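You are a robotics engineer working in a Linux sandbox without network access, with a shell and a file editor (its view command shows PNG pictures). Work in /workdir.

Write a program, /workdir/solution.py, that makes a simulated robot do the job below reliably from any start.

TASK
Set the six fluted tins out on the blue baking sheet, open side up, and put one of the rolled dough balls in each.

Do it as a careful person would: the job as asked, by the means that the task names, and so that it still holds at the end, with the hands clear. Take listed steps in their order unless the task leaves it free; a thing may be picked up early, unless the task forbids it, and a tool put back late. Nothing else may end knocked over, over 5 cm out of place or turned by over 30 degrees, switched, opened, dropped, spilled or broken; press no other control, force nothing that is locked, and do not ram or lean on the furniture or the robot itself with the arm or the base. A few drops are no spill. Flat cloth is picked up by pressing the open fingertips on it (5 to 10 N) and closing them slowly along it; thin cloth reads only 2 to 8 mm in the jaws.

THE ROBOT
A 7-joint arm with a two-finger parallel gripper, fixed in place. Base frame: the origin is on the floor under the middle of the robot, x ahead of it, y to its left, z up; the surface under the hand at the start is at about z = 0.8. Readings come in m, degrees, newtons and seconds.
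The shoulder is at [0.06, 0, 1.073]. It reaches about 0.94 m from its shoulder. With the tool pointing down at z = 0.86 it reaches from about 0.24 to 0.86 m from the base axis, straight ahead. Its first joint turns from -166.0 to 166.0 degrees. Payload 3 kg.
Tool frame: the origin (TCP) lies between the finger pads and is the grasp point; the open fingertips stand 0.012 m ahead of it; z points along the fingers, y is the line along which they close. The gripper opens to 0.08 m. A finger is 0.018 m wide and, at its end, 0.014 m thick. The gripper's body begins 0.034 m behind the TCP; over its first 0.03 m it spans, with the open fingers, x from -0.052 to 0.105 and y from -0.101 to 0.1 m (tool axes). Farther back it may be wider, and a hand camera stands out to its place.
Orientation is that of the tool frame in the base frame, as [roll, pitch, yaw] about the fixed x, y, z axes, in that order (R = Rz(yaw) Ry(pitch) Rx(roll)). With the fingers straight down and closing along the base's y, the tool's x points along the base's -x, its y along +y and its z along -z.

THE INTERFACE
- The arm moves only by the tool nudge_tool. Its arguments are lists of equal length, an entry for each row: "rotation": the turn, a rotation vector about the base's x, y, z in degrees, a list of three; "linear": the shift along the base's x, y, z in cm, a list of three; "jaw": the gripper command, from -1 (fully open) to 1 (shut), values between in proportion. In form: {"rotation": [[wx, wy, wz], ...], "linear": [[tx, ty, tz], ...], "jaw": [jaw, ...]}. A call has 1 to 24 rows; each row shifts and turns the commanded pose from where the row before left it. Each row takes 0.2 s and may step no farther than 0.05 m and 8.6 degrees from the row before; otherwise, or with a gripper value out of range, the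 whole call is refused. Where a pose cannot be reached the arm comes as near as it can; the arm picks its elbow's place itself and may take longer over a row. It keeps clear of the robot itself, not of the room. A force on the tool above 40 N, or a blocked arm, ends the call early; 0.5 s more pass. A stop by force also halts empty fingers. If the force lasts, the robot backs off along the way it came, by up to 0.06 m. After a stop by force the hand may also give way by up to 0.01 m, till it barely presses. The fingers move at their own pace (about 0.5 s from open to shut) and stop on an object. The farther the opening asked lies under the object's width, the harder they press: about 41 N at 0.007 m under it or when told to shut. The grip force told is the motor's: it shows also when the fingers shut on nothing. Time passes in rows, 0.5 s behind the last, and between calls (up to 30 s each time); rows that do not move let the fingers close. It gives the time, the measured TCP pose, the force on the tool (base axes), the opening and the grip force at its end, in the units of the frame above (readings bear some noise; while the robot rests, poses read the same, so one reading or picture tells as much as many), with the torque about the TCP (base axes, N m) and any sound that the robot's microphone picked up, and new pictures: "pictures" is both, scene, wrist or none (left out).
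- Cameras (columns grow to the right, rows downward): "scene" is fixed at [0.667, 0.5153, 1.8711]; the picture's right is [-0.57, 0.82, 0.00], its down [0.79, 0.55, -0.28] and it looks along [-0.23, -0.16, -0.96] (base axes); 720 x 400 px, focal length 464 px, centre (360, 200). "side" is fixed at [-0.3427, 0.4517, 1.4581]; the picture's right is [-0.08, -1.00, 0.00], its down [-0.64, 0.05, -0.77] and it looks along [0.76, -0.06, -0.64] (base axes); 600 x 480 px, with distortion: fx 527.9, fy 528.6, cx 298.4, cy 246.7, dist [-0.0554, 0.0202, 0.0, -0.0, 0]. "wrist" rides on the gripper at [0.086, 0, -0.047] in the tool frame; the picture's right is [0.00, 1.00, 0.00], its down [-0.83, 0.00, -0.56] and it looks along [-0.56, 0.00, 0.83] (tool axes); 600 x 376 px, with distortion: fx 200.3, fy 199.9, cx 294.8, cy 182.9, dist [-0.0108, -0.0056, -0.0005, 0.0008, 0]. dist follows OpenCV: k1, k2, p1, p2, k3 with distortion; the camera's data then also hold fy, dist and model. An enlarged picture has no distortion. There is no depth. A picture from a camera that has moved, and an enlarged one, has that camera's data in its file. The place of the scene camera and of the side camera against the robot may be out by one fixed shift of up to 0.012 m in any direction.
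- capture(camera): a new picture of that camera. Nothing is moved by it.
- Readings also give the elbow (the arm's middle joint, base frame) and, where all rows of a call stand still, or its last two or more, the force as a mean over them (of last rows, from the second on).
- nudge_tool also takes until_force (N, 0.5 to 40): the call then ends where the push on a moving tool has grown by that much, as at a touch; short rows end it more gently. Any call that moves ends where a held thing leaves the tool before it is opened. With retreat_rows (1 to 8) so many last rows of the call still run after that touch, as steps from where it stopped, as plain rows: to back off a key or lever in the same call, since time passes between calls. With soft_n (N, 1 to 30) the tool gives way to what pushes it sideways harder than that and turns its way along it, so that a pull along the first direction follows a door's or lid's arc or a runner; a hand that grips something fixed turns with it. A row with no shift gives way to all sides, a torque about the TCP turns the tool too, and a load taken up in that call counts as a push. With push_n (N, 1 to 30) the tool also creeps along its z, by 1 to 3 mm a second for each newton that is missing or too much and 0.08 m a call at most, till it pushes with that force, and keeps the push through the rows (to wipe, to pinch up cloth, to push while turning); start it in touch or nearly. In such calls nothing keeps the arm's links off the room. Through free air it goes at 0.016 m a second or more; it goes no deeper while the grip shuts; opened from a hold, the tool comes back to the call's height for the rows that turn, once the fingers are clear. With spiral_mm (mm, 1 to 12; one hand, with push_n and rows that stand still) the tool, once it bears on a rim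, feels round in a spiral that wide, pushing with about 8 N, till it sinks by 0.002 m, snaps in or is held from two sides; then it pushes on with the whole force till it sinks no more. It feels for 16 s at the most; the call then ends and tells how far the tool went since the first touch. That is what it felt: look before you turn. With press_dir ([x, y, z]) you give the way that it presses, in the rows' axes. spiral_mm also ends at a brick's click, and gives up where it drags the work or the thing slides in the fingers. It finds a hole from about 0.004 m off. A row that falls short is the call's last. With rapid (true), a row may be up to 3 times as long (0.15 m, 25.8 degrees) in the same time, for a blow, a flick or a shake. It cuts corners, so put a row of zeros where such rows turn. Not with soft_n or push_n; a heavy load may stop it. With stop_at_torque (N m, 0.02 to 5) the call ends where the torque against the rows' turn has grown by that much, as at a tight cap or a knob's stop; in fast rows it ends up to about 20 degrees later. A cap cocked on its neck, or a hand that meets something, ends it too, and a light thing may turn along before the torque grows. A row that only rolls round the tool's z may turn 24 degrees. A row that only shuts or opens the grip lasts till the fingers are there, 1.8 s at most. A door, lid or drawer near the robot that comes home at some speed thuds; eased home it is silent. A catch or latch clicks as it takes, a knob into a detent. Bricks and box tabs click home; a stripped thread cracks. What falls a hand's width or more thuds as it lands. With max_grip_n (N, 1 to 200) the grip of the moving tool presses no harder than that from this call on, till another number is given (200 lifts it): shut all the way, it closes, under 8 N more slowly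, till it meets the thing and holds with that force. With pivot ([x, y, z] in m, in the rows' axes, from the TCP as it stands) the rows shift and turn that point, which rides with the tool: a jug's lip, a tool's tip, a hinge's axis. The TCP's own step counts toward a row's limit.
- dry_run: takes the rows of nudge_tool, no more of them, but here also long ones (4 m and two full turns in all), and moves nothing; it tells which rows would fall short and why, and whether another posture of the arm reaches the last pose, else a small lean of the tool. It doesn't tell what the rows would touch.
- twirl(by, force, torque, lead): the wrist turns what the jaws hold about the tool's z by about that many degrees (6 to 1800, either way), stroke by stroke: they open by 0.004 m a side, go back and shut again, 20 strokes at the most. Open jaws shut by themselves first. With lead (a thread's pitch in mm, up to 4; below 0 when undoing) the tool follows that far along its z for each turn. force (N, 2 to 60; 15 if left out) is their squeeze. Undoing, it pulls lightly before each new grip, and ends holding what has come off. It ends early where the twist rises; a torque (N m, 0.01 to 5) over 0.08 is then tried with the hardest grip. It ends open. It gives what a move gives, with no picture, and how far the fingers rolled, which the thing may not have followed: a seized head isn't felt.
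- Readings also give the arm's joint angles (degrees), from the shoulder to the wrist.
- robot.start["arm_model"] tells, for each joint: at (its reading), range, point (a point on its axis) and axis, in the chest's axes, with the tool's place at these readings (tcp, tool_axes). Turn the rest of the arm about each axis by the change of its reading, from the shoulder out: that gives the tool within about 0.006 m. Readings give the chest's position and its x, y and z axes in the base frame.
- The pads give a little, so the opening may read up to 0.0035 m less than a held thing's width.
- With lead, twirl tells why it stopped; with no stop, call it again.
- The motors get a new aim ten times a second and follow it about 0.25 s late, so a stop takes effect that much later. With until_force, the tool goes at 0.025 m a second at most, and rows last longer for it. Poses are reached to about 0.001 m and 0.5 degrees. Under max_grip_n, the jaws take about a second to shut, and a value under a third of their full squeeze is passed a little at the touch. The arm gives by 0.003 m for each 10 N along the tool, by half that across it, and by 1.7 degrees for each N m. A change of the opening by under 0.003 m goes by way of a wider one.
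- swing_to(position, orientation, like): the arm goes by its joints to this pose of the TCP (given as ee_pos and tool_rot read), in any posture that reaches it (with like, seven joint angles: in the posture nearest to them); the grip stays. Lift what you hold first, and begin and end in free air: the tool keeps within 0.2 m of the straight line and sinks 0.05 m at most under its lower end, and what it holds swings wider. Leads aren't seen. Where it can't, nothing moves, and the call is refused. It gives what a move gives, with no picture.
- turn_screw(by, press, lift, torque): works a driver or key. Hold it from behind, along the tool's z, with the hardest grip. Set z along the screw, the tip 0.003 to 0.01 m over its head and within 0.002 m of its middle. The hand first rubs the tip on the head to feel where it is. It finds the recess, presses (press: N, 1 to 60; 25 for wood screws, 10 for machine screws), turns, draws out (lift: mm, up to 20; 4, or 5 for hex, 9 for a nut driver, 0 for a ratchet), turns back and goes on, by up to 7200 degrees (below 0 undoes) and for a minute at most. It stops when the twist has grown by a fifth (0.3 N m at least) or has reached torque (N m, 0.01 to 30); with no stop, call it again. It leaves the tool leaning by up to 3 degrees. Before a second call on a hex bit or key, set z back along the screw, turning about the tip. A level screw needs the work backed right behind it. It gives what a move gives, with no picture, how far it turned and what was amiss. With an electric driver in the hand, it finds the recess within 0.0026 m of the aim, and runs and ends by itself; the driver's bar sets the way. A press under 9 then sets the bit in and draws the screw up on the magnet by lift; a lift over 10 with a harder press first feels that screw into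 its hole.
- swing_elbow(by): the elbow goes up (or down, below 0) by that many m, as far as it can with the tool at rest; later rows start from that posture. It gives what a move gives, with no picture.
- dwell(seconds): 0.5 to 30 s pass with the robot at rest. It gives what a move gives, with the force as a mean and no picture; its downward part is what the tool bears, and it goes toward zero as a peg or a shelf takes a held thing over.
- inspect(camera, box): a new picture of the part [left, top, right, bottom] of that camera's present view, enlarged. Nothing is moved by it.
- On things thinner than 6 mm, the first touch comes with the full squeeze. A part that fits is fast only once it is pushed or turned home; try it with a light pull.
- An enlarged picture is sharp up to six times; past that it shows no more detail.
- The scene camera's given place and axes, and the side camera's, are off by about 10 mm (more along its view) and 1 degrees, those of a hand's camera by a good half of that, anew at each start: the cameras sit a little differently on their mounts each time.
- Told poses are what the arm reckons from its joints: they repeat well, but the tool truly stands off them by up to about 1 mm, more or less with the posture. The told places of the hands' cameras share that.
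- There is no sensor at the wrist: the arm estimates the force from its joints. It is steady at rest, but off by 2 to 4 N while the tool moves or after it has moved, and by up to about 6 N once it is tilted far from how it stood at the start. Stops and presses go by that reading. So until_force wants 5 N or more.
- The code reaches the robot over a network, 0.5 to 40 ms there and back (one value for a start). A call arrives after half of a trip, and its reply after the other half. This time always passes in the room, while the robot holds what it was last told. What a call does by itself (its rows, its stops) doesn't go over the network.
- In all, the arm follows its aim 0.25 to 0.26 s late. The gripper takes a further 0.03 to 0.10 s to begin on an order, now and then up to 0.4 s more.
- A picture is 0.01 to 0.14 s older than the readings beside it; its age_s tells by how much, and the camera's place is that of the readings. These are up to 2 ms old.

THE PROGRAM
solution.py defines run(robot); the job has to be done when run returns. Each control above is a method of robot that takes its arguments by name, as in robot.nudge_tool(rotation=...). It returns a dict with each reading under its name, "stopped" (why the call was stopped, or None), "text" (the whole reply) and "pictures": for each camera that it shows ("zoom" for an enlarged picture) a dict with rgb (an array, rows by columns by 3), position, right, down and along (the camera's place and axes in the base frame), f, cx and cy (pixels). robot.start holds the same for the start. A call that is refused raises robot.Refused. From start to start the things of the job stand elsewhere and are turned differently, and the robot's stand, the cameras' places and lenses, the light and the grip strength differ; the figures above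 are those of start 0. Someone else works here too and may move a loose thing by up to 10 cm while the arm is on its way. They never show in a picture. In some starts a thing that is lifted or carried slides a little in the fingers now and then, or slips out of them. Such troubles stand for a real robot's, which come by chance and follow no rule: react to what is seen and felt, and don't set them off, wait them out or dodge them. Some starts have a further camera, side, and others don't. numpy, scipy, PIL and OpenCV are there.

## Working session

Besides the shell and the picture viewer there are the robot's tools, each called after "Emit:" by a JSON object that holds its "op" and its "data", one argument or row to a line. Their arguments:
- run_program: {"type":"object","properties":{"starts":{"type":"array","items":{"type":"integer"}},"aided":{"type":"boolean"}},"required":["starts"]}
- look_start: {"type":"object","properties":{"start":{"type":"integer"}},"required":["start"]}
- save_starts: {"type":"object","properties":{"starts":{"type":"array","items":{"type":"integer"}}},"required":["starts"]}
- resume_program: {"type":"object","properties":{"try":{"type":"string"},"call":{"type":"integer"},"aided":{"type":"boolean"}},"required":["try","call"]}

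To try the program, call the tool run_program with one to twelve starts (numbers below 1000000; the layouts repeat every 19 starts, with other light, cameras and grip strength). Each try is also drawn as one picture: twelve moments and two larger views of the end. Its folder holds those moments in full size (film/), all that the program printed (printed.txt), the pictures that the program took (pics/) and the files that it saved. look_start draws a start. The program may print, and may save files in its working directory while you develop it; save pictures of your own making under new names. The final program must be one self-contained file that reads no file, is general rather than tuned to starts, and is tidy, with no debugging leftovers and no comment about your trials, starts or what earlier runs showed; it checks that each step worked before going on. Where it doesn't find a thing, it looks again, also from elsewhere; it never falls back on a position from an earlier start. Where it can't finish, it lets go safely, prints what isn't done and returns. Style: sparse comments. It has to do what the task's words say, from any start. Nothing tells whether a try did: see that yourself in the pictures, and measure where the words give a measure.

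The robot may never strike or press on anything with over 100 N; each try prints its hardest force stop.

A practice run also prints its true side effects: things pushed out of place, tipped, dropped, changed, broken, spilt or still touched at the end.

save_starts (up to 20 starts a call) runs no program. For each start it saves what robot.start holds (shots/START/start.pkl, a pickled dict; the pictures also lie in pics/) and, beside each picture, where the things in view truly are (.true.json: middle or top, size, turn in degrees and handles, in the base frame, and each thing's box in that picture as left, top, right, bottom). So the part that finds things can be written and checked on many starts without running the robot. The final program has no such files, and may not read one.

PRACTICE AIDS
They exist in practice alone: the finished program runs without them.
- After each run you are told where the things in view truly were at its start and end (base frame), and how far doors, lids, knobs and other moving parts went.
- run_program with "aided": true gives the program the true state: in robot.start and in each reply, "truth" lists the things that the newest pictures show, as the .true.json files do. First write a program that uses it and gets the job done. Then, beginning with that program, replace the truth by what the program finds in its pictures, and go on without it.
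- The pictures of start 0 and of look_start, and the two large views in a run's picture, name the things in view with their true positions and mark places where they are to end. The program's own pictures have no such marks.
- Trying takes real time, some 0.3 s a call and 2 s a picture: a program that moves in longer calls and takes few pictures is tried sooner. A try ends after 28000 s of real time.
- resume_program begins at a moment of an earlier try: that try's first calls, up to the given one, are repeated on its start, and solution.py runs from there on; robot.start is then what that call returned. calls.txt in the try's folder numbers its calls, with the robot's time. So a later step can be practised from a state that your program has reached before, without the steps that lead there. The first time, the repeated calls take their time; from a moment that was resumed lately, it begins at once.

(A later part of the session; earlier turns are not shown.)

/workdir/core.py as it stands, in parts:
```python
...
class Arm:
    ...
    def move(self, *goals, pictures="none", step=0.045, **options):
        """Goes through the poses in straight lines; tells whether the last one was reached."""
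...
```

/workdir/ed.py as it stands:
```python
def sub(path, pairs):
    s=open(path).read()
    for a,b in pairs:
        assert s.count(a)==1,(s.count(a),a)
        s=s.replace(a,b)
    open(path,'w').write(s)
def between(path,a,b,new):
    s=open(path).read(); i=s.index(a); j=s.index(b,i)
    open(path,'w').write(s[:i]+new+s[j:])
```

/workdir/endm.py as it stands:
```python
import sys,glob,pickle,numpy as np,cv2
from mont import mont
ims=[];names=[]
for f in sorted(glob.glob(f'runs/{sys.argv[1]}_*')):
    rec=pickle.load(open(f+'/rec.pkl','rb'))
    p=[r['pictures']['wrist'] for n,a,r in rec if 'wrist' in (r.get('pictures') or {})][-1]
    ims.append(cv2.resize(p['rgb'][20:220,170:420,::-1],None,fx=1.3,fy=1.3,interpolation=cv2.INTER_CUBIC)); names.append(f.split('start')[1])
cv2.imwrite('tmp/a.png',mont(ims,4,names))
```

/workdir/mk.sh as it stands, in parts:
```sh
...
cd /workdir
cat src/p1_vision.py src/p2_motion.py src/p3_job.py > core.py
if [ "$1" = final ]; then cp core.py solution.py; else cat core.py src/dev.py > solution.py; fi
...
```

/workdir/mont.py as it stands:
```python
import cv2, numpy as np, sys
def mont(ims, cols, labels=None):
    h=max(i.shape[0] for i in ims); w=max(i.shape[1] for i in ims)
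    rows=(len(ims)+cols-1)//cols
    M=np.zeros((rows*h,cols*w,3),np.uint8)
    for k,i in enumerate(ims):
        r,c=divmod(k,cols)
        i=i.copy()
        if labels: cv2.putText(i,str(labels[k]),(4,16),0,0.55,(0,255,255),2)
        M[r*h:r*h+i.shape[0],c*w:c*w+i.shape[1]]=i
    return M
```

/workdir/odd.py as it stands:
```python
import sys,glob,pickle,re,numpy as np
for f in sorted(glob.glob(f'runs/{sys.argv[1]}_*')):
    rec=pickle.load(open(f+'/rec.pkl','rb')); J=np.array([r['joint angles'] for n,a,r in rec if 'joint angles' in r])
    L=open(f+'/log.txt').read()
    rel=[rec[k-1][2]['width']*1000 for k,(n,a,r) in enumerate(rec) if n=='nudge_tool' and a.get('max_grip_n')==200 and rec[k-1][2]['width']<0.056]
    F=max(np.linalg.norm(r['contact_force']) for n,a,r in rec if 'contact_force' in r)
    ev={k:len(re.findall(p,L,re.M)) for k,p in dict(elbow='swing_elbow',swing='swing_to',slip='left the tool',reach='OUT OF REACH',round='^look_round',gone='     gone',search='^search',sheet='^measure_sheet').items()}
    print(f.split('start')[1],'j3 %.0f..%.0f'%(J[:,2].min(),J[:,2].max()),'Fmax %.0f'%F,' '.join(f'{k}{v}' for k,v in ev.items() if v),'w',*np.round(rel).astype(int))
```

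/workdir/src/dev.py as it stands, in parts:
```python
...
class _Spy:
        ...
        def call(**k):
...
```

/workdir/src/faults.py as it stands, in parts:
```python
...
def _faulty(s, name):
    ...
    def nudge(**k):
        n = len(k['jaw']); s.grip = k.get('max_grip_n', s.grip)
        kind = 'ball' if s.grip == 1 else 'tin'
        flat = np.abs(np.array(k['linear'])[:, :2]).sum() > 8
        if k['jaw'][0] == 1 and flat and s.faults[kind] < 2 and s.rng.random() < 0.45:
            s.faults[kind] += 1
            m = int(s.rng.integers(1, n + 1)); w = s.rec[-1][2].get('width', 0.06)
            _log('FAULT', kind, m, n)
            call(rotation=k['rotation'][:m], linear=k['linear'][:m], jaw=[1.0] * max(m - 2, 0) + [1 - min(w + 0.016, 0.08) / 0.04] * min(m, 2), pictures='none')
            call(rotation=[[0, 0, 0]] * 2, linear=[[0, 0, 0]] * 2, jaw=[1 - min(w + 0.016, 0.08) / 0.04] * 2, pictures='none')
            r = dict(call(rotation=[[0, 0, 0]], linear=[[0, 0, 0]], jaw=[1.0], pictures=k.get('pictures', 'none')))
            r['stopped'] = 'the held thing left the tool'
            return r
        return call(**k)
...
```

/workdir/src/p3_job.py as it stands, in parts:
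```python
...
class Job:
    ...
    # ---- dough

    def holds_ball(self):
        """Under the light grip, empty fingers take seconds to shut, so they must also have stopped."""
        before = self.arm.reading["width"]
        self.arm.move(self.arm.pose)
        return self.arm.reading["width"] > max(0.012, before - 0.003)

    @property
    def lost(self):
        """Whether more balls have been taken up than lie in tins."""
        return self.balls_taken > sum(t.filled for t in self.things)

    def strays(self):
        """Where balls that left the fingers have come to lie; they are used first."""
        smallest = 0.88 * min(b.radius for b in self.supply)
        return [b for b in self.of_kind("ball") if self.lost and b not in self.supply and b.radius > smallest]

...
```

```bash
cd /workdir && grep -n "new ball\|gone\|^search\|^put_back\|left the\|^carry_ball\|^measure" runs/018_start104/log.txt | cut -c1-130; awk '/^carry_ball/{c++} c>=1' runs/018_start104/log.txt | grep -v "^observe\|bend\|^detour\|swing_elbow" | cut -c1-150 | sed -n 1,62p
```

```text
45:measure_sheet
101:put_back
110:search [3] 
199:carry_ball ball[0.4945, 0.499, 0.8168] r=0.0282 lean=0 n=6 pose[0.4945, 0.499, 0.816] yaw=-1 rel=-50 tilt=0 L=0.576 tin[0.8131
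206:     new ball[0.4937, 0.4955, 0.8173] r=0.0275 lean=0 n=1
207:search [3] 
214:carry_ball ball[0.4933, 0.4954, 0.8178] r=0.0278 lean=0 n=2 pose[0.4933, 0.4954, 0.816] yaw=-56 rel=-105 tilt=0 L=0.572 tin[0.
234:carry_ball ball[0.4357, 0.5502, 0.8168] r=0.0290 lean=0 n=6 pose[0.4357, 0.5502, 0.816] yaw=6 rel=-50 tilt=0 L=0.580 tin[0.670
244:put_back
252:     new ball[0.4359, 0.5506, 0.8173] r=0.0284 lean=0 n=1
253:search [3] 
260:carry_ball ball[0.4359, 0.5508, 0.8175] r=0.0289 lean=0 n=2 pose[0.4359, 0.5508, 0.816] yaw=86 rel=30 tilt=0 L=0.581 tin[0.670
280:carry_ball ball[0.379, 0.5097, 0.815] r=0.0244 lean=0 n=6 pose[0.379, 0.5097, 0.816] yaw=-47 rel=-105 tilt=0 L=0.515 tin[0.741
300:carry_ball ball[0.3595, 0.5918, 0.8166] r=0.0270 lean=0 n=6 pose[0.3595, 0.5918, 0.816] yaw=-37 rel=-100 tilt=0 L=0.577 tin[0.
320:carry_ball ball[0.3564, 0.6576, 0.8156] r=0.0260 lean=0 n=6 pose[0.3564, 0.6576, 0.816] yaw=-14 rel=-80 tilt=0 L=0.635 tin[0.6
340:carry_ball ball[0.2922, 0.5507, 0.8162] r=0.0269 lean=0 n=6 pose[0.2922, 0.5507, 0.816] yaw=37 rel=-30 tilt=0 L=0.512 tin[0.67
354:measure_sheet
carry_ball ball[0.4945, 0.499, 0.8168] r=0.0282 lean=0 n=6 pose[0.4945, 0.499, 0.816] yaw=-1 rel=-50 tilt=0 L=0.576 tin[0.8131, 0.1949, 0.8252] r=0.03
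  #94 t=186.2 rows=1 [0.4946, 0.4991, 0.8156] w=0.0484 ff=0.3 F [2.5, -0.1, 0.9] j7=54 {'max_grip_n': 1}  
  #96 t=188.8 rows=4 [0.4941, 0.4988, 0.884] w=0.0448 ff=1.0 F [2.7, 0.3, -1.4] j7=54 {}  
  #97 t=189.5 rows=1 [0.4941, 0.4989, 0.8838] w=0.0412 ff=1.2 F [2.8, 0.7, -0.4] j7=54 {}  
  #98 t=190.4 rows=1 [0.494, 0.4989, 0.885] w=0.0713 ff=0.1 F [2.5, -0.2, -0.8] j7=54 {'max_grip_n': 200}  
  #99 t=191.1 rows=1 [0.4941, 0.4991, 0.8993] w=0.0713 ff=0.0 F [1.8, -0.2, -0.6] j7=54 {'pictures': 'wrist'}  
     new ball[0.4937, 0.4955, 0.8173] r=0.0275 lean=0 n=1
search [3] 
move_ball [6]
  #100 t=193.2 rows=7 [0.494, 0.4949, 0.8842] w=0.0799 ff=0.0 F [1.5, 0.1, -0.2] j7=105 {'pictures': 'wrist'}  
descend ball[0.4933, 0.4954, 0.8178] r=0.0278 lean=0 n=2 pose[0.4933, 0.4954, 0.816] yaw=-56 rel=-105 tilt=0 L=0.572 0.0420
  #101 t=194.7 rows=1 [0.4929, 0.4961, 0.8573] w=0.0650 ff=0.0 F [1.9, 0.5, 0.0] j7=104 {}  
  #102 t=197.0 rows=9 [0.4933, 0.4951, 0.8166] w=0.0650 ff=0.0 F [3.2, 0.8, 0.9] j7=104 {'until_force': 7}  
carry_ball ball[0.4933, 0.4954, 0.8178] r=0.0278 lean=0 n=2 pose[0.4933, 0.4954, 0.816] yaw=-56 rel=-105 tilt=0 L=0.572 tin[0.8131, 0.1949, 0.8252] r=
  #103 t=198.7 rows=1 [0.4934, 0.495, 0.8166] w=0.0495 ff=0.4 F [2.8, 0.9, 1.0] j7=104 {'max_grip_n': 1}  
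  #105 t=201.2 rows=4 [0.4932, 0.4952, 0.8837] w=0.0452 ff=0.7 F [0.8, 1.0, -1.9] j7=104 {}  
  #106 t=201.9 rows=1 [0.4932, 0.4955, 0.8837] w=0.0452 ff=0.6 F [0.5, 0.8, -1.5] j7=104 {}  
  #107 t=205.7 rows=15 [0.8129, 0.1947, 0.8919] w=0.0414 ff=0.9 F [1.7, -1.0, -2.3] j7=101 {'pictures': 'wrist'}  
  #108 t=206.5 rows=1 [0.8129, 0.1946, 0.892] w=0.0414 ff=0.7 F [2.1, -0.8, -1.4] j7=101 {}  
  #109 t=207.2 rows=1 [0.8137, 0.1952, 0.8686] w=0.0414 ff=1.2 F [2.7, 1.3, 0.7] j7=101 {}  
  #110 t=208.9 rows=6 [0.8128, 0.1944, 0.8403] w=0.0414 ff=0.9 F [3.0, 0.8, 0.2] j7=101 {'until_force': 5}  
  #111 t=209.8 rows=1 [0.8129, 0.1944, 0.8404] w=0.0695 ff=0.1 F [2.5, 1.5, 0.3] j7=101 {'max_grip_n': 200}  
  #112 t=210.9 rows=3 [0.8127, 0.1947, 0.8999] w=0.0695 ff=0.1 F [3.5, 0.6, -1.3] j7=101 {'pictures': 'wrist'}  
move_ball [5]
  #113 t=215.1 rows=15 [0.4362, 0.5491, 0.8841] w=0.0799 ff=0.2 F [2.6, 0.1, -1.3] j7=55 {'pictures': 'wrist'}  
descend ball[0.4357, 0.5502, 0.8168] r=0.0290 lean=0 n=6 pose[0.4357, 0.5502, 0.816] yaw=6 rel=-50 tilt=0 L=0.580 0.0420
  #114 t=216.5 rows=1 [0.436, 0.5511, 0.8578] w=0.0670 ff=0.1 F [1.6, 0.7, 1.0] j7=55 {}  
  #115 t=218.8 rows=9 [0.4359, 0.5505, 0.8165] w=0.0670 ff=0.1 F [2.2, 1.6, -0.5] j7=56 {'until_force': 7}  
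carry_ball ball[0.4357, 0.5502, 0.8168] r=0.0290 lean=0 n=6 pose[0.4357, 0.5502, 0.816] yaw=6 rel=-50 tilt=0 L=0.580 tin[0.6703, 0.0515, 0.8261] r=0.0
  #116 t=220.7 rows=1 [0.436, 0.5506, 0.8167] w=0.0488 ff=0.7 F [1.5, 1.9, 0.2] j7=56 {'max_grip_n': 1}  
  #118 t=223.3 rows=4 [0.4359, 0.5498, 0.8834] w=0.0428 ff=0.8 F [2.4, 1.6, -1.9] j7=55 {}  
  #119 t=224.0 rows=1 [0.4358, 0.55, 0.8832] w=0.0427 ff=1.3 F [2.6, 1.1, -1.9] j7=55 {}  
  #120 t=227.8 rows=16 [0.6701, 0.051, 0.8933] w=0.0427 ff=0.6 F [3.3, 1.1, -1.1] j7=47 {'pictures': 'wrist'}  
  #121 t=228.6 rows=1 [0.67, 0.051, 0.8928] w=0.0427 ff=0.6 F [0.8, 1.5, -2.1] j7=47 {}  
  #122 t=229.3 rows=1 [0.67, 0.0511, 0.8928] w=0.0427 ff=1.0 F [1.2, 1.5, -1.8] j7=47 {}  
put_back
  #123 t=234.2 rows=21 [0.4358, 0.5506, 0.8833] w=0.0425 ff=0.6 F [1.9, 0.6, -0.6] j7=57 {'pictures': 'wrist'}  
  #124 t=237.6 rows=14 [0.436, 0.5509, 0.8196] w=0.0427 ff=1.0 F [1.9, 0.9, 0.4] j7=58 {'until_force': 5}  
  #125 t=238.5 rows=1 [0.4357, 0.551, 0.8181] w=0.0706 ff=0.1 F [1.7, 0.0, -0.4] j7=58 {'max_grip_n': 200}  
  #126 t=239.8 rows=4 [0.4362, 0.5503, 0.8995] w=0.0706 ff=0.1 F [0.5, -0.3, -0.9] j7=56 {'pictures': 'wrist'}  
     new ball[0.4359, 0.5506, 0.8173] r=0.0284 lean=0 n=1
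search [3] 
move_ball [5]
  #127 t=242.7 rows=10 [0.4364, 0.5506, 0.8851] w=0.0796 ff=0.2 F [2.1, 1.3, -0.4] j7=-17 {'pictures': 'wrist'}  
descend ball[0.4359, 0.5508, 0.8175] r=0.0289 lean=0 n=2 pose[0.4359, 0.5508, 0.816] yaw=86 rel=30 tilt=0 L=0.581 0.0420
  #128 t=243.7 rows=1 [0.4359, 0.5513, 0.8576] w=0.0686 ff=0.1 F [1.8, 1.1, -0.5] j7=-16 {}  
  #129 t=246.0 rows=9 [0.4358, 0.5498, 0.816] w=0.0686 ff=0.1 F [2.0, -1.1, 0.0] j7=-15 {'until_force': 7}  
carry_ball ball[0.4359, 0.5508, 0.8175] r=0.0289 lean=0 n=2 pose[0.4359, 0.5508, 0.816] yaw=86 rel=30 tilt=0 L=0.581 tin[0.6703, 0.0516, 0.8262] r=0.0
  #130 t=247.7 rows=1 [0.4357, 0.5498, 0.8161] w=0.0531 ff=0.9 F [2.1, -0.5, 0.6] j7=-15 {'max_grip_n': 1}  
  #132 t=250.2 rows=4 [0.4366, 0.5507, 0.8838] w=0.0493 ff=1.0 F [1.1, -0.3, -2.7] j7=-17 {}  
  #133 t=250.9 rows=1 [0.4366, 0.5508, 0.884] w=0.0493 ff=0.6 F [1.1, 0.0, -1.9] j7=-17 {}  
  #134 t=254.9 rows=17 [0.6699, 0.0522, 0.8927] w=0.0457 ff=0.5 F [1.2, 0.8, -2.6] j7=48 {'pictures': 'wrist'}  
  #135 t=255.8 rows=1 [0.6698, 0.0514, 0.8925] w=0.0457 ff=0.7 F [2.8, 0.7, -2.3] j7=48 {}  
  #136 t=257.0 rows=1 [0.6702, 0.0518, 0.8673] w=0.0410 ff=1.3 F [3.9, 1.8, -0.5] j7=48 {}  
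  #137 t=258.7 rows=6 [0.6702, 0.0515, 0.842] w=0.0410 ff=1.2 F [2.5, 1.6, -0.2] j7=48 {'until_force': 5}  
  #138 t=259.6 rows=1 [0.6703, 0.0515, 0.842] w=0.0731 ff=0.1 F [2.7, 1.5, 0.8] j7=48 {'max_grip_n': 200}  
  #139 t=260.7 rows=3 [0.67, 0.052, 0.8997] w=0.0731 ff=0.0 F [3.0, 0.9, -2.5] j7=48 {'pictures': 'wrist'}  
move_ball [4]
  #140 t=265.4 rows=17 [0.3791, 0.5096, 0.8841] w=0.0799 ff=0.0 F [2.1, 0.5, -1.0] j7=110 {'pictures': 'wrist'}  
descend ball[0.379, 0.5097, 0.815] r=0.0244 lean=0 n=6 pose[0.379, 0.5097, 0.816] yaw=-47 rel=-105 tilt=0 L=0.515 0.0420
  #141 t=266.8 rows=1 [0.3795, 0.5093, 0.8574] w=0.0580 ff=0.0 F [1.2, 0.5, -0.2] j7=110 {}  
  #142 t=269.1 rows=9 [0.3779, 0.5094, 0.8157] w=0.0580 ff=0.0 F [1.7, 0.8, 0.2] j7=110 {'until_force': 7}  
```

```bash
cd /workdir && python3 - <<'E'
from ed import *
between('src/p3_job.py','    def holds_ball(self):','    @property\n    def lost','''    def holds_ball(self):
        """Under the light grip, empty fingers take seconds to shut, so this waits till they have stopped."""
        for _ in range(10):
            before = self.arm.reading["width"]
            self.arm.move(self.arm.pose)
            if self.arm.reading["width"] > before - 0.001:
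                break
        return self.arm.reading["width"] > 0.012

''')
sub('src/faults.py',[("r = dict(call(rotation=[[0, 0, 0]], linear=[[0, 0, 0]], jaw=[1.0], pictures=k.get('pictures', 'none')))",
 "r = dict(call(rotation=[[0, 0, 0]], linear=[[0, 0, 0.01]], jaw=[1.0], pictures=k.get('pictures', 'none')))")])
E
python3 odd.py 018; ./mk.sh && cat core.py src/dev.py src/faults.py > solution.py && python3 -c "import solution"
```

```text
100 j3 -36..42 Fmax 8 elbow4 round1 search2 sheet2 w 41 45 44 32 37 39 38
104 j3 -32..36 Fmax 5 elbow9 search3 sheet2 w 41 41 43 41 34 40 36 38
```

Emit:
{"op": "run_program", "data": {
  "starts": [87,106,109,112]
}}

```text
start 87: the program ran to its end; ended at 411 s after 220 calls; force stops 0; side effects: none; picture: runs/019_start87/film.png
truly, at the start (base frame, m): blue baking sheet middle [0.61, -0.29, 0.804], turned -90.0 degrees; fluted tin middle [0.522, 0.091, 0.812], turned 80.0 degrees; fluted tin middle [0.671, -0.043, 0.82], turned 75.0 degrees; fluted tin middle [0.755, 0.015, 0.82], turned -90.0 degrees; fluted tin middle [0.755, -0.079, 0.82], turned -90.0 degrees; fluted tin middle [0.843, 0.063, 0.818], turned -12.0 degrees; fluted tin middle [0.843, -0.079, 0.82], turned -90.0 degrees; dough ball middle [0.716, 0.315, 0.818]; dough ball middle [0.672, 0.265, 0.819]; dough ball middle [0.697, 0.183, 0.82]; dough ball middle [0.703, 0.105, 0.82]; dough ball middle [0.677, 0.429, 0.819]; dough ball middle [0.651, 0.341, 0.82]; dough ball middle [0.628, 0.193, 0.817]; dough ball middle [0.622, 0.476, 0.819]; dough ball middle [0.593, 0.394, 0.82]
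truly, at the end (base frame, m): blue baking sheet middle [0.611, -0.29, 0.804], turned -90.0 degrees; fluted tin middle [0.512, -0.243, 0.816], turned 100.0 degrees; fluted tin middle [0.511, -0.339, 0.816], turned 77.0 degrees; fluted tin middle [0.613, -0.242, 0.816], turned -90.0 degrees; fluted tin middle [0.613, -0.337, 0.816], turned -101.0 degrees; fluted tin middle [0.712, -0.245, 0.816], turned -23.0 degrees; fluted tin middle [0.714, -0.338, 0.816], turned 175.0 degrees; dough ball middle [0.613, -0.241, 0.83]; dough ball middle [0.512, -0.244, 0.828]; dough ball middle [0.51, -0.339, 0.831]; dough ball middle [0.714, -0.339, 0.832]; dough ball middle [0.677, 0.429, 0.819]; dough ball middle [0.651, 0.341, 0.82]; dough ball middle [0.613, -0.337, 0.827]; dough ball middle [0.622, 0.476, 0.819]; dough ball middle [0.593, 0.394, 0.82]
calls 220 tin 8/8 ball 9/9 looks 1 real 1446s

start 106: the program ran to its end; ended at 411 s after 211 calls; force stops 0; side effects: none; picture: runs/019_start106/film.png
truly, at the start (base frame, m): blue baking sheet middle [0.61, -0.29, 0.804], turned -90.0 degrees; fluted tin middle [0.522, 0.091, 0.812], turned 80.0 degrees; fluted tin middle [0.671, -0.043, 0.82], turned 75.0 degrees; fluted tin middle [0.755, 0.015, 0.82], turned -90.0 degrees; fluted tin middle [0.755, -0.079, 0.82], turned -90.0 degrees; fluted tin middle [0.843, 0.063, 0.818], turned -12.0 degrees; fluted tin middle [0.843, -0.079, 0.82], turned -90.0 degrees; dough ball middle [0.716, 0.315, 0.818]; dough ball middle [0.672, 0.265, 0.819]; dough ball middle [0.697, 0.183, 0.82]; dough ball middle [0.703, 0.105, 0.82]; dough ball middle [0.677, 0.429, 0.819]; dough ball middle [0.651, 0.341, 0.82]; dough ball middle [0.628, 0.193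, 0.817]; dough ball middle [0.622, 0.476, 0.819]; dough ball middle [0.593, 0.394, 0.82]
truly, at the end (base frame, m): blue baking sheet middle [0.61, -0.29, 0.804], turned -90.0 degrees; fluted tin middle [0.509, -0.241, 0.816], turned 101.0 degrees; fluted tin middle [0.524, -0.338, 0.816], turned 77.0 degrees; fluted tin middle [0.609, -0.242, 0.816], turned -90.0 degrees; fluted tin middle [0.609, -0.335, 0.816], turned -106.0 degrees; fluted tin middle [0.706, -0.246, 0.816], turned -14.0 degrees; fluted tin middle [0.711, -0.336, 0.816], turned -102.0 degrees; dough ball middle [0.608, -0.241, 0.828]; dough ball middle [0.706, -0.246, 0.829]; dough ball middle [0.709, -0.337, 0.833]; dough ball middle [0.525, -0.338, 0.831]; dough ball middle [0.677, 0.429, 0.819]; dough ball middle [0.651, 0.341, 0.82]; dough ball middle [0.61, -0.336, 0.827]; dough ball middle [0.622, 0.476, 0.819]; dough ball middle [0.593, 0.394, 0.82]
calls 211 tin 8/8 ball 8/10 looks 5 real 1288s

start 109: the program ran to its end; ended at 405 s after 217 calls; force stops 0; side effects: none; picture: runs/019_start109/film.png
truly, at the start (base frame, m): blue baking sheet middle [0.701, 0.163, 0.804], turned -47.0 degrees; fluted tin middle [0.527, 0.431, 0.82], turned -49.0 degrees; fluted tin middle [0.589, 0.36, 0.82], turned -49.0 degrees; fluted tin middle [0.704, 0.365, 0.812], turned -43.0 degrees; fluted tin middle [0.5, 0.29, 0.812], turned -57.0 degrees; fluted tin middle [0.66, 0.547, 0.82], turned -49.0 degrees; fluted tin middle [0.634, 0.446, 0.82], turned -111.0 degrees; dough ball middle [0.355, 0.658, 0.818]; dough ball middle [0.358, 0.592, 0.819]; dough ball middle [0.434, 0.551, 0.82]; dough ball middle [0.493, 0.5, 0.82]; dough ball middle [0.246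, 0.711, 0.819]; dough ball middle [0.29, 0.63, 0.82]; dough ball middle [0.378, 0.51, 0.817]; dough ball middle [0.174, 0.705, 0.819]; dough ball middle [0.212, 0.628, 0.82]
truly, at the end (base frame, m): blue baking sheet middle [0.701, 0.163, 0.804], turned -47.0 degrees; fluted tin middle [0.733, 0.129, 0.816], turned -51.0 degrees; fluted tin middle [0.595, 0.133, 0.816], turned -49.0 degrees; fluted tin middle [0.804, 0.208, 0.816], turned -134.0 degrees; fluted tin middle [0.726, 0.26, 0.816], turned -23.0 degrees; fluted tin middle [0.668, 0.199, 0.816], turned -133.0 degrees; fluted tin middle [0.661, 0.06, 0.816], turned -110.0 degrees; dough ball middle [0.668, 0.199, 0.828]; dough ball middle [0.595, 0.133, 0.83]; dough ball middle [0.661, 0.06, 0.832]; dough ball middle [0.806, 0.21, 0.83]; dough ball middle [0.246, 0.711, 0.819]; dough ball middle [0.29, 0.63, 0.82]; dough ball middle [0.733, 0.129, 0.827]; dough ball middle [0.174, 0.705, 0.819]; dough ball middle [0.212, 0.628, 0.82]
calls 217 tin 8/9 ball 8/8 looks 3 real 1262s

start 112: the program ran to its end; ended at 379 s after 206 calls; force stops 0; side effects: none; picture: runs/019_start112/film.png
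truly, at the start (base frame, m): blue baking sheet middle [0.52, 0.193, 0.804], turned -44.0 degrees; fluted tin middle [0.237, 0.476, 0.812], turned -74.0 degrees; fluted tin middle [0.417, 0.377, 0.82], turned -45.0 degrees; fluted tin middle [0.39, 0.568, 0.816], turned -152.0 degrees; fluted tin middle [0.46, 0.46, 0.82], turned -89.0 degrees; fluted tin middle [0.469, 0.633, 0.818], turned -9.0 degrees; fluted tin middle [0.568, 0.536, 0.818], turned 32.0 degrees; dough ball middle [0.178, 0.694, 0.818]; dough ball middle [0.181, 0.627, 0.819]; dough ball middle [0.257, 0.587, 0.82]; dough ball middle [0.316, 0.536, 0.82]; dough ball middle [0.069, 0.746, 0.819]; dough ball middle [0.113, 0.666, 0.82]; dough ball middle [0.201, 0.545, 0.817]; dough ball middle [-0.003, 0.741, 0.819]; dough ball middle [0.035, 0.663, 0.82]
truly, at the end (base frame, m): blue baking sheet middle [0.52, 0.193, 0.804], turned -44.0 degrees; fluted tin middle [0.483, 0.088, 0.816], turned -78.0 degrees; fluted tin middle [0.556, 0.302, 0.816], turned -61.0 degrees; fluted tin middle [0.553, 0.159, 0.816], turned -158.0 degrees; fluted tin middle [0.476, 0.217, 0.816], turned -91.0 degrees; fluted tin middle [0.415, 0.154, 0.816], turned -14.0 degrees; fluted tin middle [0.628, 0.241, 0.816], turned -68.0 degrees; dough ball middle [0.476, 0.217, 0.828]; dough ball middle [0.555, 0.302, 0.828]; dough ball middle [0.628, 0.241, 0.832]; dough ball middle [0.483, 0.088, 0.833]; dough ball middle [0.069, 0.746, 0.819]; dough ball middle [0.113, 0.666, 0.82]; dough ball middle [0.554, 0.158, 0.827]; dough ball middle [-0.003, 0.741, 0.819]; dough ball middle [0.035, 0.663, 0.82]
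calls 206 tin 7/8 ball 8/8 looks 3 real 1241s
```

```bash
cd /workdir; python3 odd.py 019; for r in 87 106 109 112; do echo == $r; grep -n "FAULT\|left the\|new ball\|look_round\|^put_back" runs/019_start$r/log.txt | cut -c1-110; done; python3 endm.py 019; awk '/^carry_ball/{c++} c>=2 && c<=4' runs/019_start87/log.txt | grep -v "^observe\|bend\|^detour\|swing_elbow" | cut -c1-140 | head -40
```

```text
106 j3 -32..36 Fmax 4 elbow9 slip1 reach1 round2 search5 sheet1 w 0 33 0 40 0 0 41 34 40 38 35
109 j3 -34..32 Fmax 4 elbow14 round1 search4 sheet1 w 0 0 0 0 34 45 32 35 36 36
112 j3 -51..53 Fmax 5 elbow9 swing2 gone1 search4 sheet1 w 0 0 39 44 32 0 39 0 40 35
87 j3 -31..40 Fmax 6 elbow10 search5 sheet1 w 0 0 36 42 32 38 39 0 0 0 32
== 87
65:FAULT tin 3 9
106:FAULT tin 11 13
307:FAULT ball 16 17
312:     new ball[0.6506, -0.1517, 0.8173] r=0.0267 lean=0 n=1
337:     new ball[0.6491, -0.153, 0.8173] r=0.0259 lean=0 n=1
352:FAULT ball 1 3
357:     new ball[0.6473, -0.1523, 0.8173] r=0.0244 lean=0 n=1
== 106
41:FAULT tin 12 12
83:  #38 t=90.0 rows=13 [0.7479, -0.2269, 0.9114] w=0.0333 ff=0.0 F [-0.1, -4.0, -0.5] j7=64 {'pictures': 'wri
101:FAULT tin 14 16
221:FAULT ball 1 18
226:     new ball[0.697, 0.1819, 0.8173] r=0.0288 lean=0 n=1
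245:FAULT ball 16 19
250:     new ball[0.8038, -0.2281, 0.8172] r=0.0294 lean=0 n=1
258:look_round [0.8038, -0.2281, 0.8173]
266:look_round [0.8024, -0.2277, 0.8202]
== 109
47:FAULT tin 4 11
69:FAULT tin 4 16
179:look_round [0.5014, 0.2893, 0.8224]
219:FAULT ball 14 16
224:     new ball[0.8036, 0.2829, 0.8173] r=0.0301 lean=0 n=1
244:FAULT ball 4 5
254:     new ball[0.7927, 0.2942, 0.8172] r=0.0295 lean=0 n=1
== 112
44:FAULT tin 1 9
66:FAULT tin 9 11
258:FAULT ball 16 20
272:     new ball[0.434, 0.2981, 0.8172] r=0.0274 lean=0 n=1
273:     new ball[0.4534, 0.4758, 0.8173] r=0.0198 lean=0 n=1
306:FAULT ball 7 15
317:     new ball[0.3029, 0.4984, 0.8173] r=0.0263 lean=0 n=1
carry_ball ball[0.6954, 0.1822, 0.8165] r=0.0294 lean=0 n=5 pose[0.6954, 0.1822, 0.816] yaw=-39 rel=-55 tilt=0 L=0.575 tin[0.5088, -0.3378, 
  #108 t=226.8 rows=1 [0.6953, 0.1815, 0.8155] w=0.0492 ff=0.7 F [0.7, 0.6, -1.7] j7=61 {'max_grip_n': 1}  
  #110 t=229.4 rows=4 [0.6954, 0.182, 0.8843] w=0.0454 ff=1.2 F [-0.9, 1.7, -2.0] j7=59 {}  
  #111 t=230.1 rows=1 [0.6954, 0.1825, 0.8843] w=0.0454 ff=0.7 F [0.3, 0.8, -2.1] j7=59 {}  
  #112 t=234.6 rows=18 [0.5091, -0.3381, 0.8919] w=0.0415 ff=0.2 F [0.4, -0.3, -4.5] j7=46 {'pictures': 'wrist'}  
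  #113 t=235.4 rows=1 [0.5092, -0.3379, 0.8919] w=0.0415 ff=1.1 F [1.1, -0.1, -3.7] j7=46 {}  
  #114 t=236.2 rows=1 [0.5081, -0.3376, 0.8675] w=0.0415 ff=1.1 F [-2.0, 0.6, -2.0] j7=47 {}  
  #115 t=237.9 rows=6 [0.5093, -0.338, 0.8422] w=0.0415 ff=1.4 F [-0.5, -1.1, -1.6] j7=46 {'until_force': 5}  
  #116 t=238.9 rows=1 [0.5096, -0.3376, 0.8421] w=0.0715 ff=0.0 F [-1.1, 0.1, -1.4] j7=46 {'max_grip_n': 200}  
  #117 t=240.0 rows=3 [0.5085, -0.3377, 0.8998] w=0.0715 ff=0.0 F [-0.6, 0.2, -1.3] j7=47 {'pictures': 'wrist'}  
move_ball [4]
  #118 t=245.3 rows=18 [0.6276, 0.1936, 0.8837] w=0.0797 ff=0.0 F [-0.7, -0.5, -1.5] j7=103 {'pictures': 'wrist'}  
descend ball[0.6274, 0.1935, 0.8137] r=0.0252 lean=0 n=5 pose[0.6274, 0.1935, 0.816] yaw=-81 rel=-100 tilt=0 L=0.514 0.0420
  #119 t=246.7 rows=1 [0.627, 0.1931, 0.858] w=0.0586 ff=0.2 F [-1.3, 1.0, -2.0] j7=104 {}  
  #120 t=249.1 rows=9 [0.6274, 0.1932, 0.8158] w=0.0586 ff=0.0 F [0.3, 0.2, -2.5] j7=105 {'until_force': 7}  
carry_ball ball[0.6274, 0.1935, 0.8137] r=0.0252 lean=0 n=5 pose[0.6274, 0.1935, 0.816] yaw=-81 rel=-100 tilt=0 L=0.514 tin[0.6108, -0.3358,
  #121 t=251.0 rows=1 [0.6272, 0.1932, 0.8161] w=0.0398 ff=0.8 F [-0.7, 0.4, -3.1] j7=105 {'max_grip_n': 1}  
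  #123 t=253.6 rows=4 [0.6266, 0.1932, 0.8839] w=0.0360 ff=0.1 F [-0.3, -1.2, -3.0] j7=104 {}  
  #124 t=254.3 rows=1 [0.6267, 0.1933, 0.8838] w=0.0360 ff=0.6 F [-0.6, -1.0, -2.3] j7=104 {}  
  #125 t=258.7 rows=18 [0.6104, -0.336, 0.8927] w=0.0324 ff=0.9 F [0.0, -0.9, -1.1] j7=54 {'pictures': 'wrist'}  
  #126 t=259.6 rows=1 [0.6114, -0.3351, 0.8923] w=0.0324 ff=1.0 F [0.0, -0.9, -1.2] j7=54 {}  
  #127 t=260.5 rows=1 [0.6103, -0.3366, 0.8673] w=0.0324 ff=1.1 F [-0.1, 0.9, -1.1] j7=52 {}  
  #128 t=262.3 rows=6 [0.6113, -0.3361, 0.8415] w=0.0324 ff=0.3 F [-2.6, 0.4, -1.0] j7=52 {'until_force': 5}  
  #129 t=263.2 rows=1 [0.6113, -0.3361, 0.8415] w=0.0624 ff=0.0 F [-0.6, 1.5, -1.2] j7=52 {'max_grip_n': 200}  
  #130 t=264.3 rows=3 [0.6108, -0.3353, 0.8996] w=0.0624 ff=0.0 F [-1.4, 0.9, -2.1] j7=53 {'pictures': 'wrist'}  
move_ball [3]
  #131 t=269.8 rows=20 [0.5969, 0.284, 0.8842] w=0.0799 ff=0.0 F [-1.6, 1.0, -1.4] j7=-4 {'pictures': 'wrist'}  
descend ball[0.5957, 0.2851, 0.8158] r=0.0278 lean=0 n=2 pose[0.5957, 0.2851, 0.816] yaw=43 rel=15 tilt=0 L=0.521 0.0420
  #132 t=270.8 rows=1 [0.5951, 0.2849, 0.8584] w=0.0650 ff=0.1 F [0.2, -0.4, -0.7] j7=-1 {}  
  #133 t=273.1 rows=9 [0.5964, 0.2847, 0.8162] w=0.0650 ff=0.2 F [-0.7, 1.0, -0.5] j7=0 {'until_force': 7}  
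carry_ball ball[0.5957, 0.2851, 0.8158] r=0.0278 lean=0 n=2 pose[0.5957, 0.2851, 0.816] yaw=43 rel=15 tilt=0 L=0.521 tin[0.7112, -0.2438, 0.
  #134 t=275.1 rows=1 [0.5964, 0.2848, 0.8163] w=0.0458 ff=0.5 F [-1.4, 0.8, -0.9] j7=0 {'max_grip_n': 1}  
  #136 t=277.6 rows=4 [0.5957, 0.285, 0.8837] w=0.0420 ff=0.7 F [-1.2, 1.4, -4.7] j7=-3 {}  
  #137 t=278.4 rows=1 [0.5958, 0.285, 0.8836] w=0.0420 ff=0.2 F [-0.8, 1.6, -4.8] j7=-3 {}  
  #138 t=282.3 rows=16 [0.7111, -0.2438, 0.8913] w=0.0382 ff=1.1 F [-0.7, 2.0, -3.5] j7=-53 {'pictures': 'wrist'}  
  #139 t=283.2 rows=1 [0.7111, -0.2434, 0.8911] w=0.0382 ff=0.7 F [-2.1, 3.1, -3.6] j7=-52 {}  
  #140 t=283.9 rows=1 [0.7118, -0.2447, 0.8683] w=0.0382 ff=1.1 F [-0.5, 0.0, -2.0] j7=-53 {}  
  #141 t=285.6 rows=6 [0.7104, -0.2443, 0.8409] w=0.0382 ff=0.8 F [0.8, -0.7, -1.5] j7=-52 {'until_force': 5}  
  #142 t=286.6 rows=1 [0.7104, -0.2436, 0.8415] w=0.0691 ff=0.0 F [-0.1, 1.7, -2.3] j7=-52 {'max_grip_n': 200}  
  #143 t=287.7 rows=3 [0.7101, -0.2446, 0.8992] w=0.0691 ff=0.1 F [-0.3, -0.6, -1.5] j7=-53 {'pictures': 'wrist'}  
```

View /workdir/tmp/a.png

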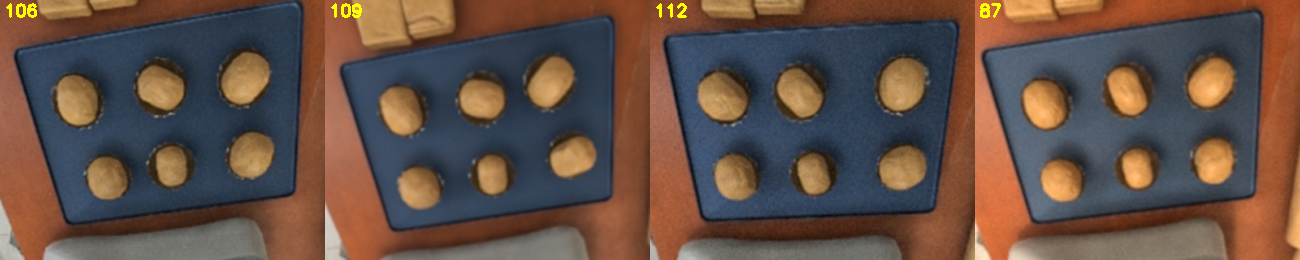

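```bash
cd /workdir && cat src/exp1.py src/exp2.py | cut -c1-200; ls runs | head -40; for d in runs/00[3-9]*; do echo "== $d"; head -c 700 $d/printed.txt; done 2>/dev/null | head -90
```

```text
# ---- experiment
def _experiment(job):
    arm = job.arm
    job.survey()
    out = []
    def w(): return f"{arm.reading['width']*1000:.1f}/{arm.reading['finger_force']:.1f}"
    def dwell(s):
        arm.reading = arm.robot.dwell(seconds=s)
    def A(d, log):
        arm.set_jaws(0, 1); log.append(w())
    def B(d, log):
        arm.set_jaws(d - 0.007); log.append(w()); arm.set_jaws(0, 1); log.append(w())
    def C(d, log):
        arm.set_jaws(d - 0.014, 1); log.append(w())
    def D(d, log):
        arm.set_jaws(d - 0.009); log.append(w())
    def E(d, log):
        for k in (0.005, 0.009, 0.013):
            arm.set_jaws(d - k); log.append(w())
    def F(d, log):
        arm.set_jaws(d - 0.014); log.append(w())
        for _ in range(4):
            dwell(0.5); log.append(w())
    variants = [A, B, C, D, E, F]
    off = int(abs(arm.robot.start['ee_pos'][0]) * 1e4) % 6
    n = 0
    for ball in sorted(job.supply, key=job.ball_cost):
        if n >= 12: break
        if ball not in job.things: continue
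        _, grasp = job.ball_grasp(ball, arm.pose.yaw)
        if grasp is None: continue
        arm.aim_jaws(2 * ball.radius + BALL_PLAY)
        job.travel(hover(grasp))
        view = job.observe()
        if ball not in job.things or ball.outlines[-1][0] is not view: continue
        d, centre = job.span(ball, view, grasp.yaw)
        grasp = replace(grasp, position=at_height(centre, grasp.position[2]))
        arm.move(grasp.at(grasp.position[2] + 0.042))
        if arm.lower(grasp, 7) > 0.005:
            arm.move(hover(grasp)); continue
        v = variants[(n + off) % 6]; n += 1
        log = []; t0 = arm.reading['t']; k0 = arm.robot.n
        v(d, log)
        t1 = arm.reading['t']
        log.append('|')
        ok = arm.move(hover(grasp), step=0.02); log.append(w() + ('' if ok else '!'))
        up = hover(grasp)
        side = replace(up, position=up.position + 0.12 * unit(at_height(job.sheet.centre - up.position, 0)) + 0.03 * UP)
        ok = arm.move(side, step=0.03); log.append(w() + ('' if ok else '!'))
        ok = arm.move(up, step=0.03); log.append(w() + ('' if ok else '!'))
        dwell(1.5); log.append(w())
        ok = arm.move(up, pictures='wrist'); log.append(w() + ('' if ok else '!'))
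        view = job.wrist_view()
        held = job.holds_ball(view) and not shows_dough(view, ball)
        t2 = arm.reading['t']
        if held:
            arm.move(grasp.at(grasp.position[2] + 0.008), step=0.03)
        arm.set_jaws(d + 0.012)
        arm.move(up)
        out.append(f"{v.__name__} #{k0} d={d*1000:.0f} z={grasp.position[2]:.3f} grip {t1-t0:.1f}s {' '.join(log)} carry {t2-t1:.1f}s {'HELD' if held else 'lost'}")
        open('exp.txt', 'w').write('\n'.join(out) + '\n')
Job.work = _experiment
Job.report = lambda s: None

def run(robot):
    arm = Arm(robot)
    def show(tag): print(tag, arm.reading['ee_pos'], arm.reading['joint angles'], arm.reading['t'], arm.reading['stopped'])
    show('start')
    for _ in range(2):
        arm.reading = robot.swing_elbow(by=0.3); show('elbow')
    print(arm.reading['text'].splitlines()[-4:])
    arm.keep_elbow_up(); show('keep')
    arm.move(Pose(np.array([0.686,0.435,0.9]), -20)); show('far')
    arm.move(Pose(np.array([0.5,0.0,0.92]), 120)); show('turned')
    for _ in range(3):
        arm.reading = robot.swing_elbow(by=0.3); show('elbow')
    print([l for l in arm.reading['text'].splitlines() if 'elbow' in l])
002_start0
003_start0
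005_start0
006_start0
006_start19
006_start8
007_start10
007_start27
007_start8
007_start9
008_start1006
008_start11
008_start16
008_start17
008_start2
008_start23
009_start0
010_start12
010_start13
010_start4
010_start9
011_start0
011_start12
011_start13
011_start9
012_start58
012_start59
012_start60
012_start61
012_start62
012_start63
012_start64
012_start65
012_start67
012_start71
012_start72
012_start75
013_start59
013_start63
013_start64
== runs/003_start0
hover 2.7 [0.5095, 0.421, 0.8798] [179.7, 0.1, -135.2] F [-1.1, -1.2, 1.6] w 0.08 0.0 None []
down 5.3 [0.509, 0.421, 0.8279] [-179.8, 0.0, -134.7] F [-2.6, -1.2, 1.7] w 0.08 0.1 None []
grip 7.2 [0.509, 0.4211, 0.8282] [-179.8, 0.0, -134.7] F [-2.8, -1.0, 1.5] w 0.0611 8.8 None ['mean force: [-2.68, -1.09, 1.56]']
     {'name': 'fluted tin', 'centre': [0.509, 0.421, 0.82], 'size': [0.062, 0.062, 0.023], 'yaw': 163.0, 'tilt': 0, 'foot_top_z': [0.808, 0.831]}
lift 8.1 [0.5091, 0.4201, 0.8745] [179.8, 0.3, -135.2] F [-1.2, 0.4, -1.1] w 0.0611 8.3 None []
     {'name': 'fluted tin', 'centre': [0.509, 0.42, 0.866], 'size': [0.062, 0.062, 0.023], 'yaw': 163.0, 'tilt': 0, 'foot_top_z': [0.854, 0.8== runs/005_start0
===== [0.458, 0.536] 0.05164600942414818 0.004 200
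     [0.458, 0.536, 0.82] 0.84 0.0529 0.0544
down 7.3 [0.4577, 0.5361, 0.8259] F [-1.9, 0.2, 0.2] w 0.066 0.1 None []
grip 8.6 [0.4577, 0.5361, 0.8262] F [-2.2, 0.2, -0.2] w 0.0479 0.0 None []
     [0.458, 0.536, 0.821] 0.841 0.0547 0.0542
lift 11.3 [0.4579, 0.5364, 0.8795] F [-2.4, 0.5, -1.0] w 0.0479 0.1 None []
     [0.458, 0.536, 0.821] 0.841 0.0549 0.0542
dwell 14.8 [0.458, 0.536, 0.8796] F [-1.8, -0.3, 0.4] w 0.0479 0.0 None []
carry 19.3 [0.5876, 0.1057, 0.8798] F [-1.8, 2.3, -1.0] w 0.0479 0.0 None []
dwell 27.9 [0.5876, 0.1057, 0.8799] F [-1.2, 1.2, -1.3] w 0.0479 0.0 None []
low 28.8 [0.5877, 0.1068, 0.8332] F [-1.0, -0.8, -0.1] w == runs/006_start0
===== [0.458, 0.536] d 0.0536 top 0.84 sq 0.009 h 0.8175
 grip 0.0449 dz=4.0 f=0.8 
 lift 0.0449 dz=1.0 f=0.5 
 back 0.0449 dz=0.7 f=0.1 
 wait 0.0449 dz=0.4 f=0.1 
 low 0.0449 dz=-0.2 f=0.7 
{'name': 'dough ball', 'centre': [0.459, 0.536, 0.821], 'corners': [[0.462, 0.563, 0.816], [0.432, 0.54, 0.816], [0.456, 0.509, 0.816], [0.486, 0.532, 0.815]], 'top_z': 0.841}
===== [0.343, 0.545] d 0.0475 top 0.835 sq 0.009 h 0.8205
 grip 0.0385 dz=-2.4 f=0.2 
 lift 0.0385 dz=-4.0 f=0.6 
 back 0.0385 dz=-3.9 f=1.3 
 wait 0.0385 dz=-4.1 f=0.2 
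 low 0.0385 dz=-4.5 f=0.5 
{'name': 'dough ball', 'centre': [0.343, 0.544, 0.818], 'corners': [[0.366, 0.551, 0.813], [0.339, 0.568, 0.814], [0.32, 0.539, 0.813],== runs/006_start19
===== [0.458, 0.536] d 0.0536 top 0.84 sq 0.005 h 0.8145
 grip 0.0479 dz=7.1 f=0.5 
 lift 0.0486 dz=-4.9 f=0.5 
 back 0.0486 dz=None f=0.0 
 wait 0.0486 dz=None f=0.0 
 low 0.0486 dz=None f=0.0 
None
===== [0.342, 0.545] d 0.047 top 0.835 sq 0.005 h 0.8175
 grip 0.0418 dz=1.1 f=0.6 
 lift 0.0418 dz=-1.0 f=0.2 
 back 0.0418 dz=-2.2 f=0.1 
 wait 0.0418 dz=-2.5 f=0.3 
 low 0.0418 dz=-2.3 f=0.2 
{'name': 'dough ball', 'centre': [0.342, 0.545, 0.818], 'corners': [[0.365, 0.544, 0.82], [0.336, 0.569, 0.813], [0.318, 0.54, 0.813], [0.347, 0.523, 0.815]], 'top_z': 0.835}
===== [0.399, 0.587] d 0.0557 top 0.841 sq 0.005 h 0.8205
 grip 0.0509 dz=0.6 f=0.4 
 lift 0.0509 dz=-5.7 f=0.4 
 back 0.0505 dz=-== runs/006_start8
===== [0.493, 0.5] d 0.0548 top 0.84 sq 0.005 h 0.8145
 grip 0.05 dz=5.3 f=0.4 
 lift 0.05 dz=-55.1 f=0.0 
 back 0.05 dz=-54.8 f=0.1 
 wait 0.05 dz=-55.0 f=0.2 
 low 0.05 dz=-8.8 f=0.6 
{'name': 'dough ball', 'centre': [0.494, 0.501, 0.819], 'corners': [[0.502, 0.526, 0.813], [0.469, 0.515, 0.814], [0.489, 0.473, 0.817], [0.52, 0.489, 0.818]], 'top_z': 0.839}
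===== [0.378, 0.51] d 0.047 top 0.835 sq 0.005 h 0.8175
 grip 0.0422 dz=-0.2 f=0.6 
 lift 0.0422 dz=-3.2 f=0.7 
 back 0.0422 dz=-3.9 f=0.7 
 wait 0.0422 dz=-3.9 f=0.0 
 low 0.0422 dz=-3.8 f=0.7 
{'name': 'dough ball', 'centre': [0.381, 0.511, 0.818], 'corners': [[0.404, 0.509, 0.82], [0.375, 0.534, 0.814], [0.357, 0.506, 0.813], [0.387,== runs/007_start10
air 200 0.9 [0.044, 0.044, 0.044]
air 200 0.9 [0.044, 0.044, 0.044]
air 200 0.9 [0.044, 0.044, 0.044]
air 200 0.9 [0.044, 0.044, 0.044]
air 2 1.8 [0.045, 0.045, 0.045]
air 2 2.0 [0.0428, 0.0434, 0.0434]
air 2 1.9 [0.0425, 0.0437, 0.0437]
air 2 1.7 [0.0425, 0.0434, 0.0434]
air 5 1.7 [0.0446, 0.0446, 0.0446]
air 5 1.7 [0.0446, 0.0446, 0.0446]
air 5 2.4 [0.0453, 0.045, 0.048]
air 5 1.7 [0.0446, 0.0446, 0.0446]
===== [0.493, 0.5] d 0.0548 target 0.0448 A
 grip 0.045 dz=5.4 f=0.9 
 2 0.045 dz=5.5 f=0.5 
 lift 0.045 dz=2.6 f=0.7 
 back 0.0446 dz=2.1 f=0.6 
 wait 0.0446 dz=2.1 f=0.5 
===== [0.378, 0.51] d 0.047 target 0.037 B
 grip 0.0366 dz=2.1 f=1.5 STOP
 2 0.0366 dz=2.1 f=1.4 
 lift 0.0366 dz=0.== runs/007_start27
air 200 0.9 [0.044, 0.044, 0.044]
air 200 0.9 [0.044, 0.044, 0.044]
air 200 0.9 [0.044, 0.044, 0.044]
air 200 0.9 [0.044, 0.044, 0.044]
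```

```bash
cd /workdir && cat moved.py | head -30; for r in 012_start71 013_start59 013_start71 012_start59; do echo == $r; grep -n -B4 "     gone" runs/$r/log.txt | cut -c1-140 | head -14; done; for r in 019_start112 019_start109; do echo == $r; grep -n -B5 -A3 "     gone\|^look_round" runs/$r/log.txt | cut -c1-140 | head -24; done
```

```text
import sys,glob,re,json,numpy as np
for pre in sys.argv[1:]:
  for f in sorted(glob.glob(f'runs/{pre}_*')):
    s=int(f.split('start')[1]); T=json.load(open(f'shots/{s%19}/pics/000_scene.true.json'))['things']
    L=open(f+'/log.txt').read(); out=[]
    P={k:np.array([t['centre'][:2] for t in T if k in t['name']]) for k in ('tin','ball','sheet')}
    for m in re.finditer(r'^(?:carry|pick_and_place)_tin tin\[([-\d.]+), ([-\d.]+)',L,re.M):
        d=np.linalg.norm(P['tin']-[float(m[1]),float(m[2])],axis=1).min()
        if d>0.006: out.append(f'tin({m[1]},{m[2]}) off {d:.3f}')
    B=np.array([[float(m[1]),float(m[2])] for m in re.finditer(r'^      ball\[([-\d.]+), ([-\d.]+)',L,re.M)])
    for b in P['ball'][[0,1,2,3,6]]:
        if np.linalg.norm(B-b,axis=1).min()>0.008: out.append(f'ball{b} not surveyed')
    for m in re.finditer(r'sheet \[([-\d.]+), ([-\d.]+)',L):
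        d=np.linalg.norm(P['sheet']-[float(m[1]),float(m[2])])
        if d>0.006: out.append(f'sheet off {d:.3f}')
    out+=re.findall(r'(?:gone|new) ball\[[^\]]*\]',L)[:3]
    if out: print(f[5:],*out)
== 012_start71
== 013_start59
121-look_round tin[0.4916, -0.6475, 0.8304] r=0.0317 lean=1 n=2
122-look_at [0.4916, -0.6475, 0.8304] 0.2000  
123-  #60 t=124.9 rows=15 [0.4287, -0.5534, 0.9218] w=0.0772 ff=0.0 F [-0.5, -1.2, -2.1] j7=-4 {'pictures': 'wrist'}  
124-observe
125:     gone tin[0.4916, -0.6475, 0.8304] r=0.0317 lean=1 n=2
== 013_start71
== 012_start59
== 019_start112
306-FAULT ball 7 15
307-  #168 t=315.1 rows=7 [0.3409, 0.4612, 0.8881] w=0.0577 ff=0.0 F [-2.0, -1.2, -1.9] j7=-67 {}  
308-  #169 t=316.0 rows=2 [0.341, 0.4614, 0.8878] w=0.0577 ff=0.2 F [-1.9, -1.5, -1.1] j7=-67 {}  
309-  #170 t=320.3 rows=1 [0.341, 0.4614, 0.8879] w=0.0000 ff=13.3 F [-2.4, -1.2, -1.1] j7=-67 {'pictures': 'wrist'}  
310-observe
311:     gone ball[0.4534, 0.4758, 0.8173] r=0.0198 lean=0 n=1
312-  #171 t=321.1 rows=1 [0.3411, 0.4615, 0.8878] w=0.0000 ff=13.5 F [-2.3, -1.6, -1.0] j7=-67 {}  
313-  #172 t=321.8 rows=1 [0.3411, 0.4614, 0.8879] w=0.0000 ff=13.2 F [-2.2, -1.3, -0.9] j7=-67 {}  
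314-  #173 t=322.9 rows=1 [0.3414, 0.4615, 0.8878] w=0.0678 ff=0.1 F [-1.7, -0.5, -0.4] j7=-67 {'max_grip_n': 200}  
== 019_start109
174-  #86 t=171.1 rows=1 [0.6684, 0.1982, 0.8216] w=0.0768 ff=0.0 F [0.3, -0.1, 1.1] j7=82 {'max_grip_n': 200}  
175-  #87 t=172.6 rows=4 [0.6678, 0.1982, 0.9178] w=0.0768 ff=0.0 F [1.8, 0.2, 1.7] j7=83 {'pictures': 'wrist'}  
176-observe
177-     new tin[0.6687, 0.1993, 0.8269] r=0.0317 lean=3 n=1
178-move_tin [1]
179:look_round [0.5014, 0.2893, 0.8224]
180-look_at [0.5014, 0.2893, 0.8224] 0.2000  
181-  #88 swing_elbow [0.6679, 0.1985, 0.9179] [37.4, 26.5, -19.0, 107.9, -0.8, 45.4, 82.7] -> [37.4, 26.5, -19.0, 107.9, -0.9, 45.3, 82.8] 
182-  #89 t=177.4 rows=13 [0.5732, 0.3353, 0.9198] w=0.0768 ff=0.0 F [3.0, -1.2, 1.5] j7=2 {'pictures': 'wrist'}  
```

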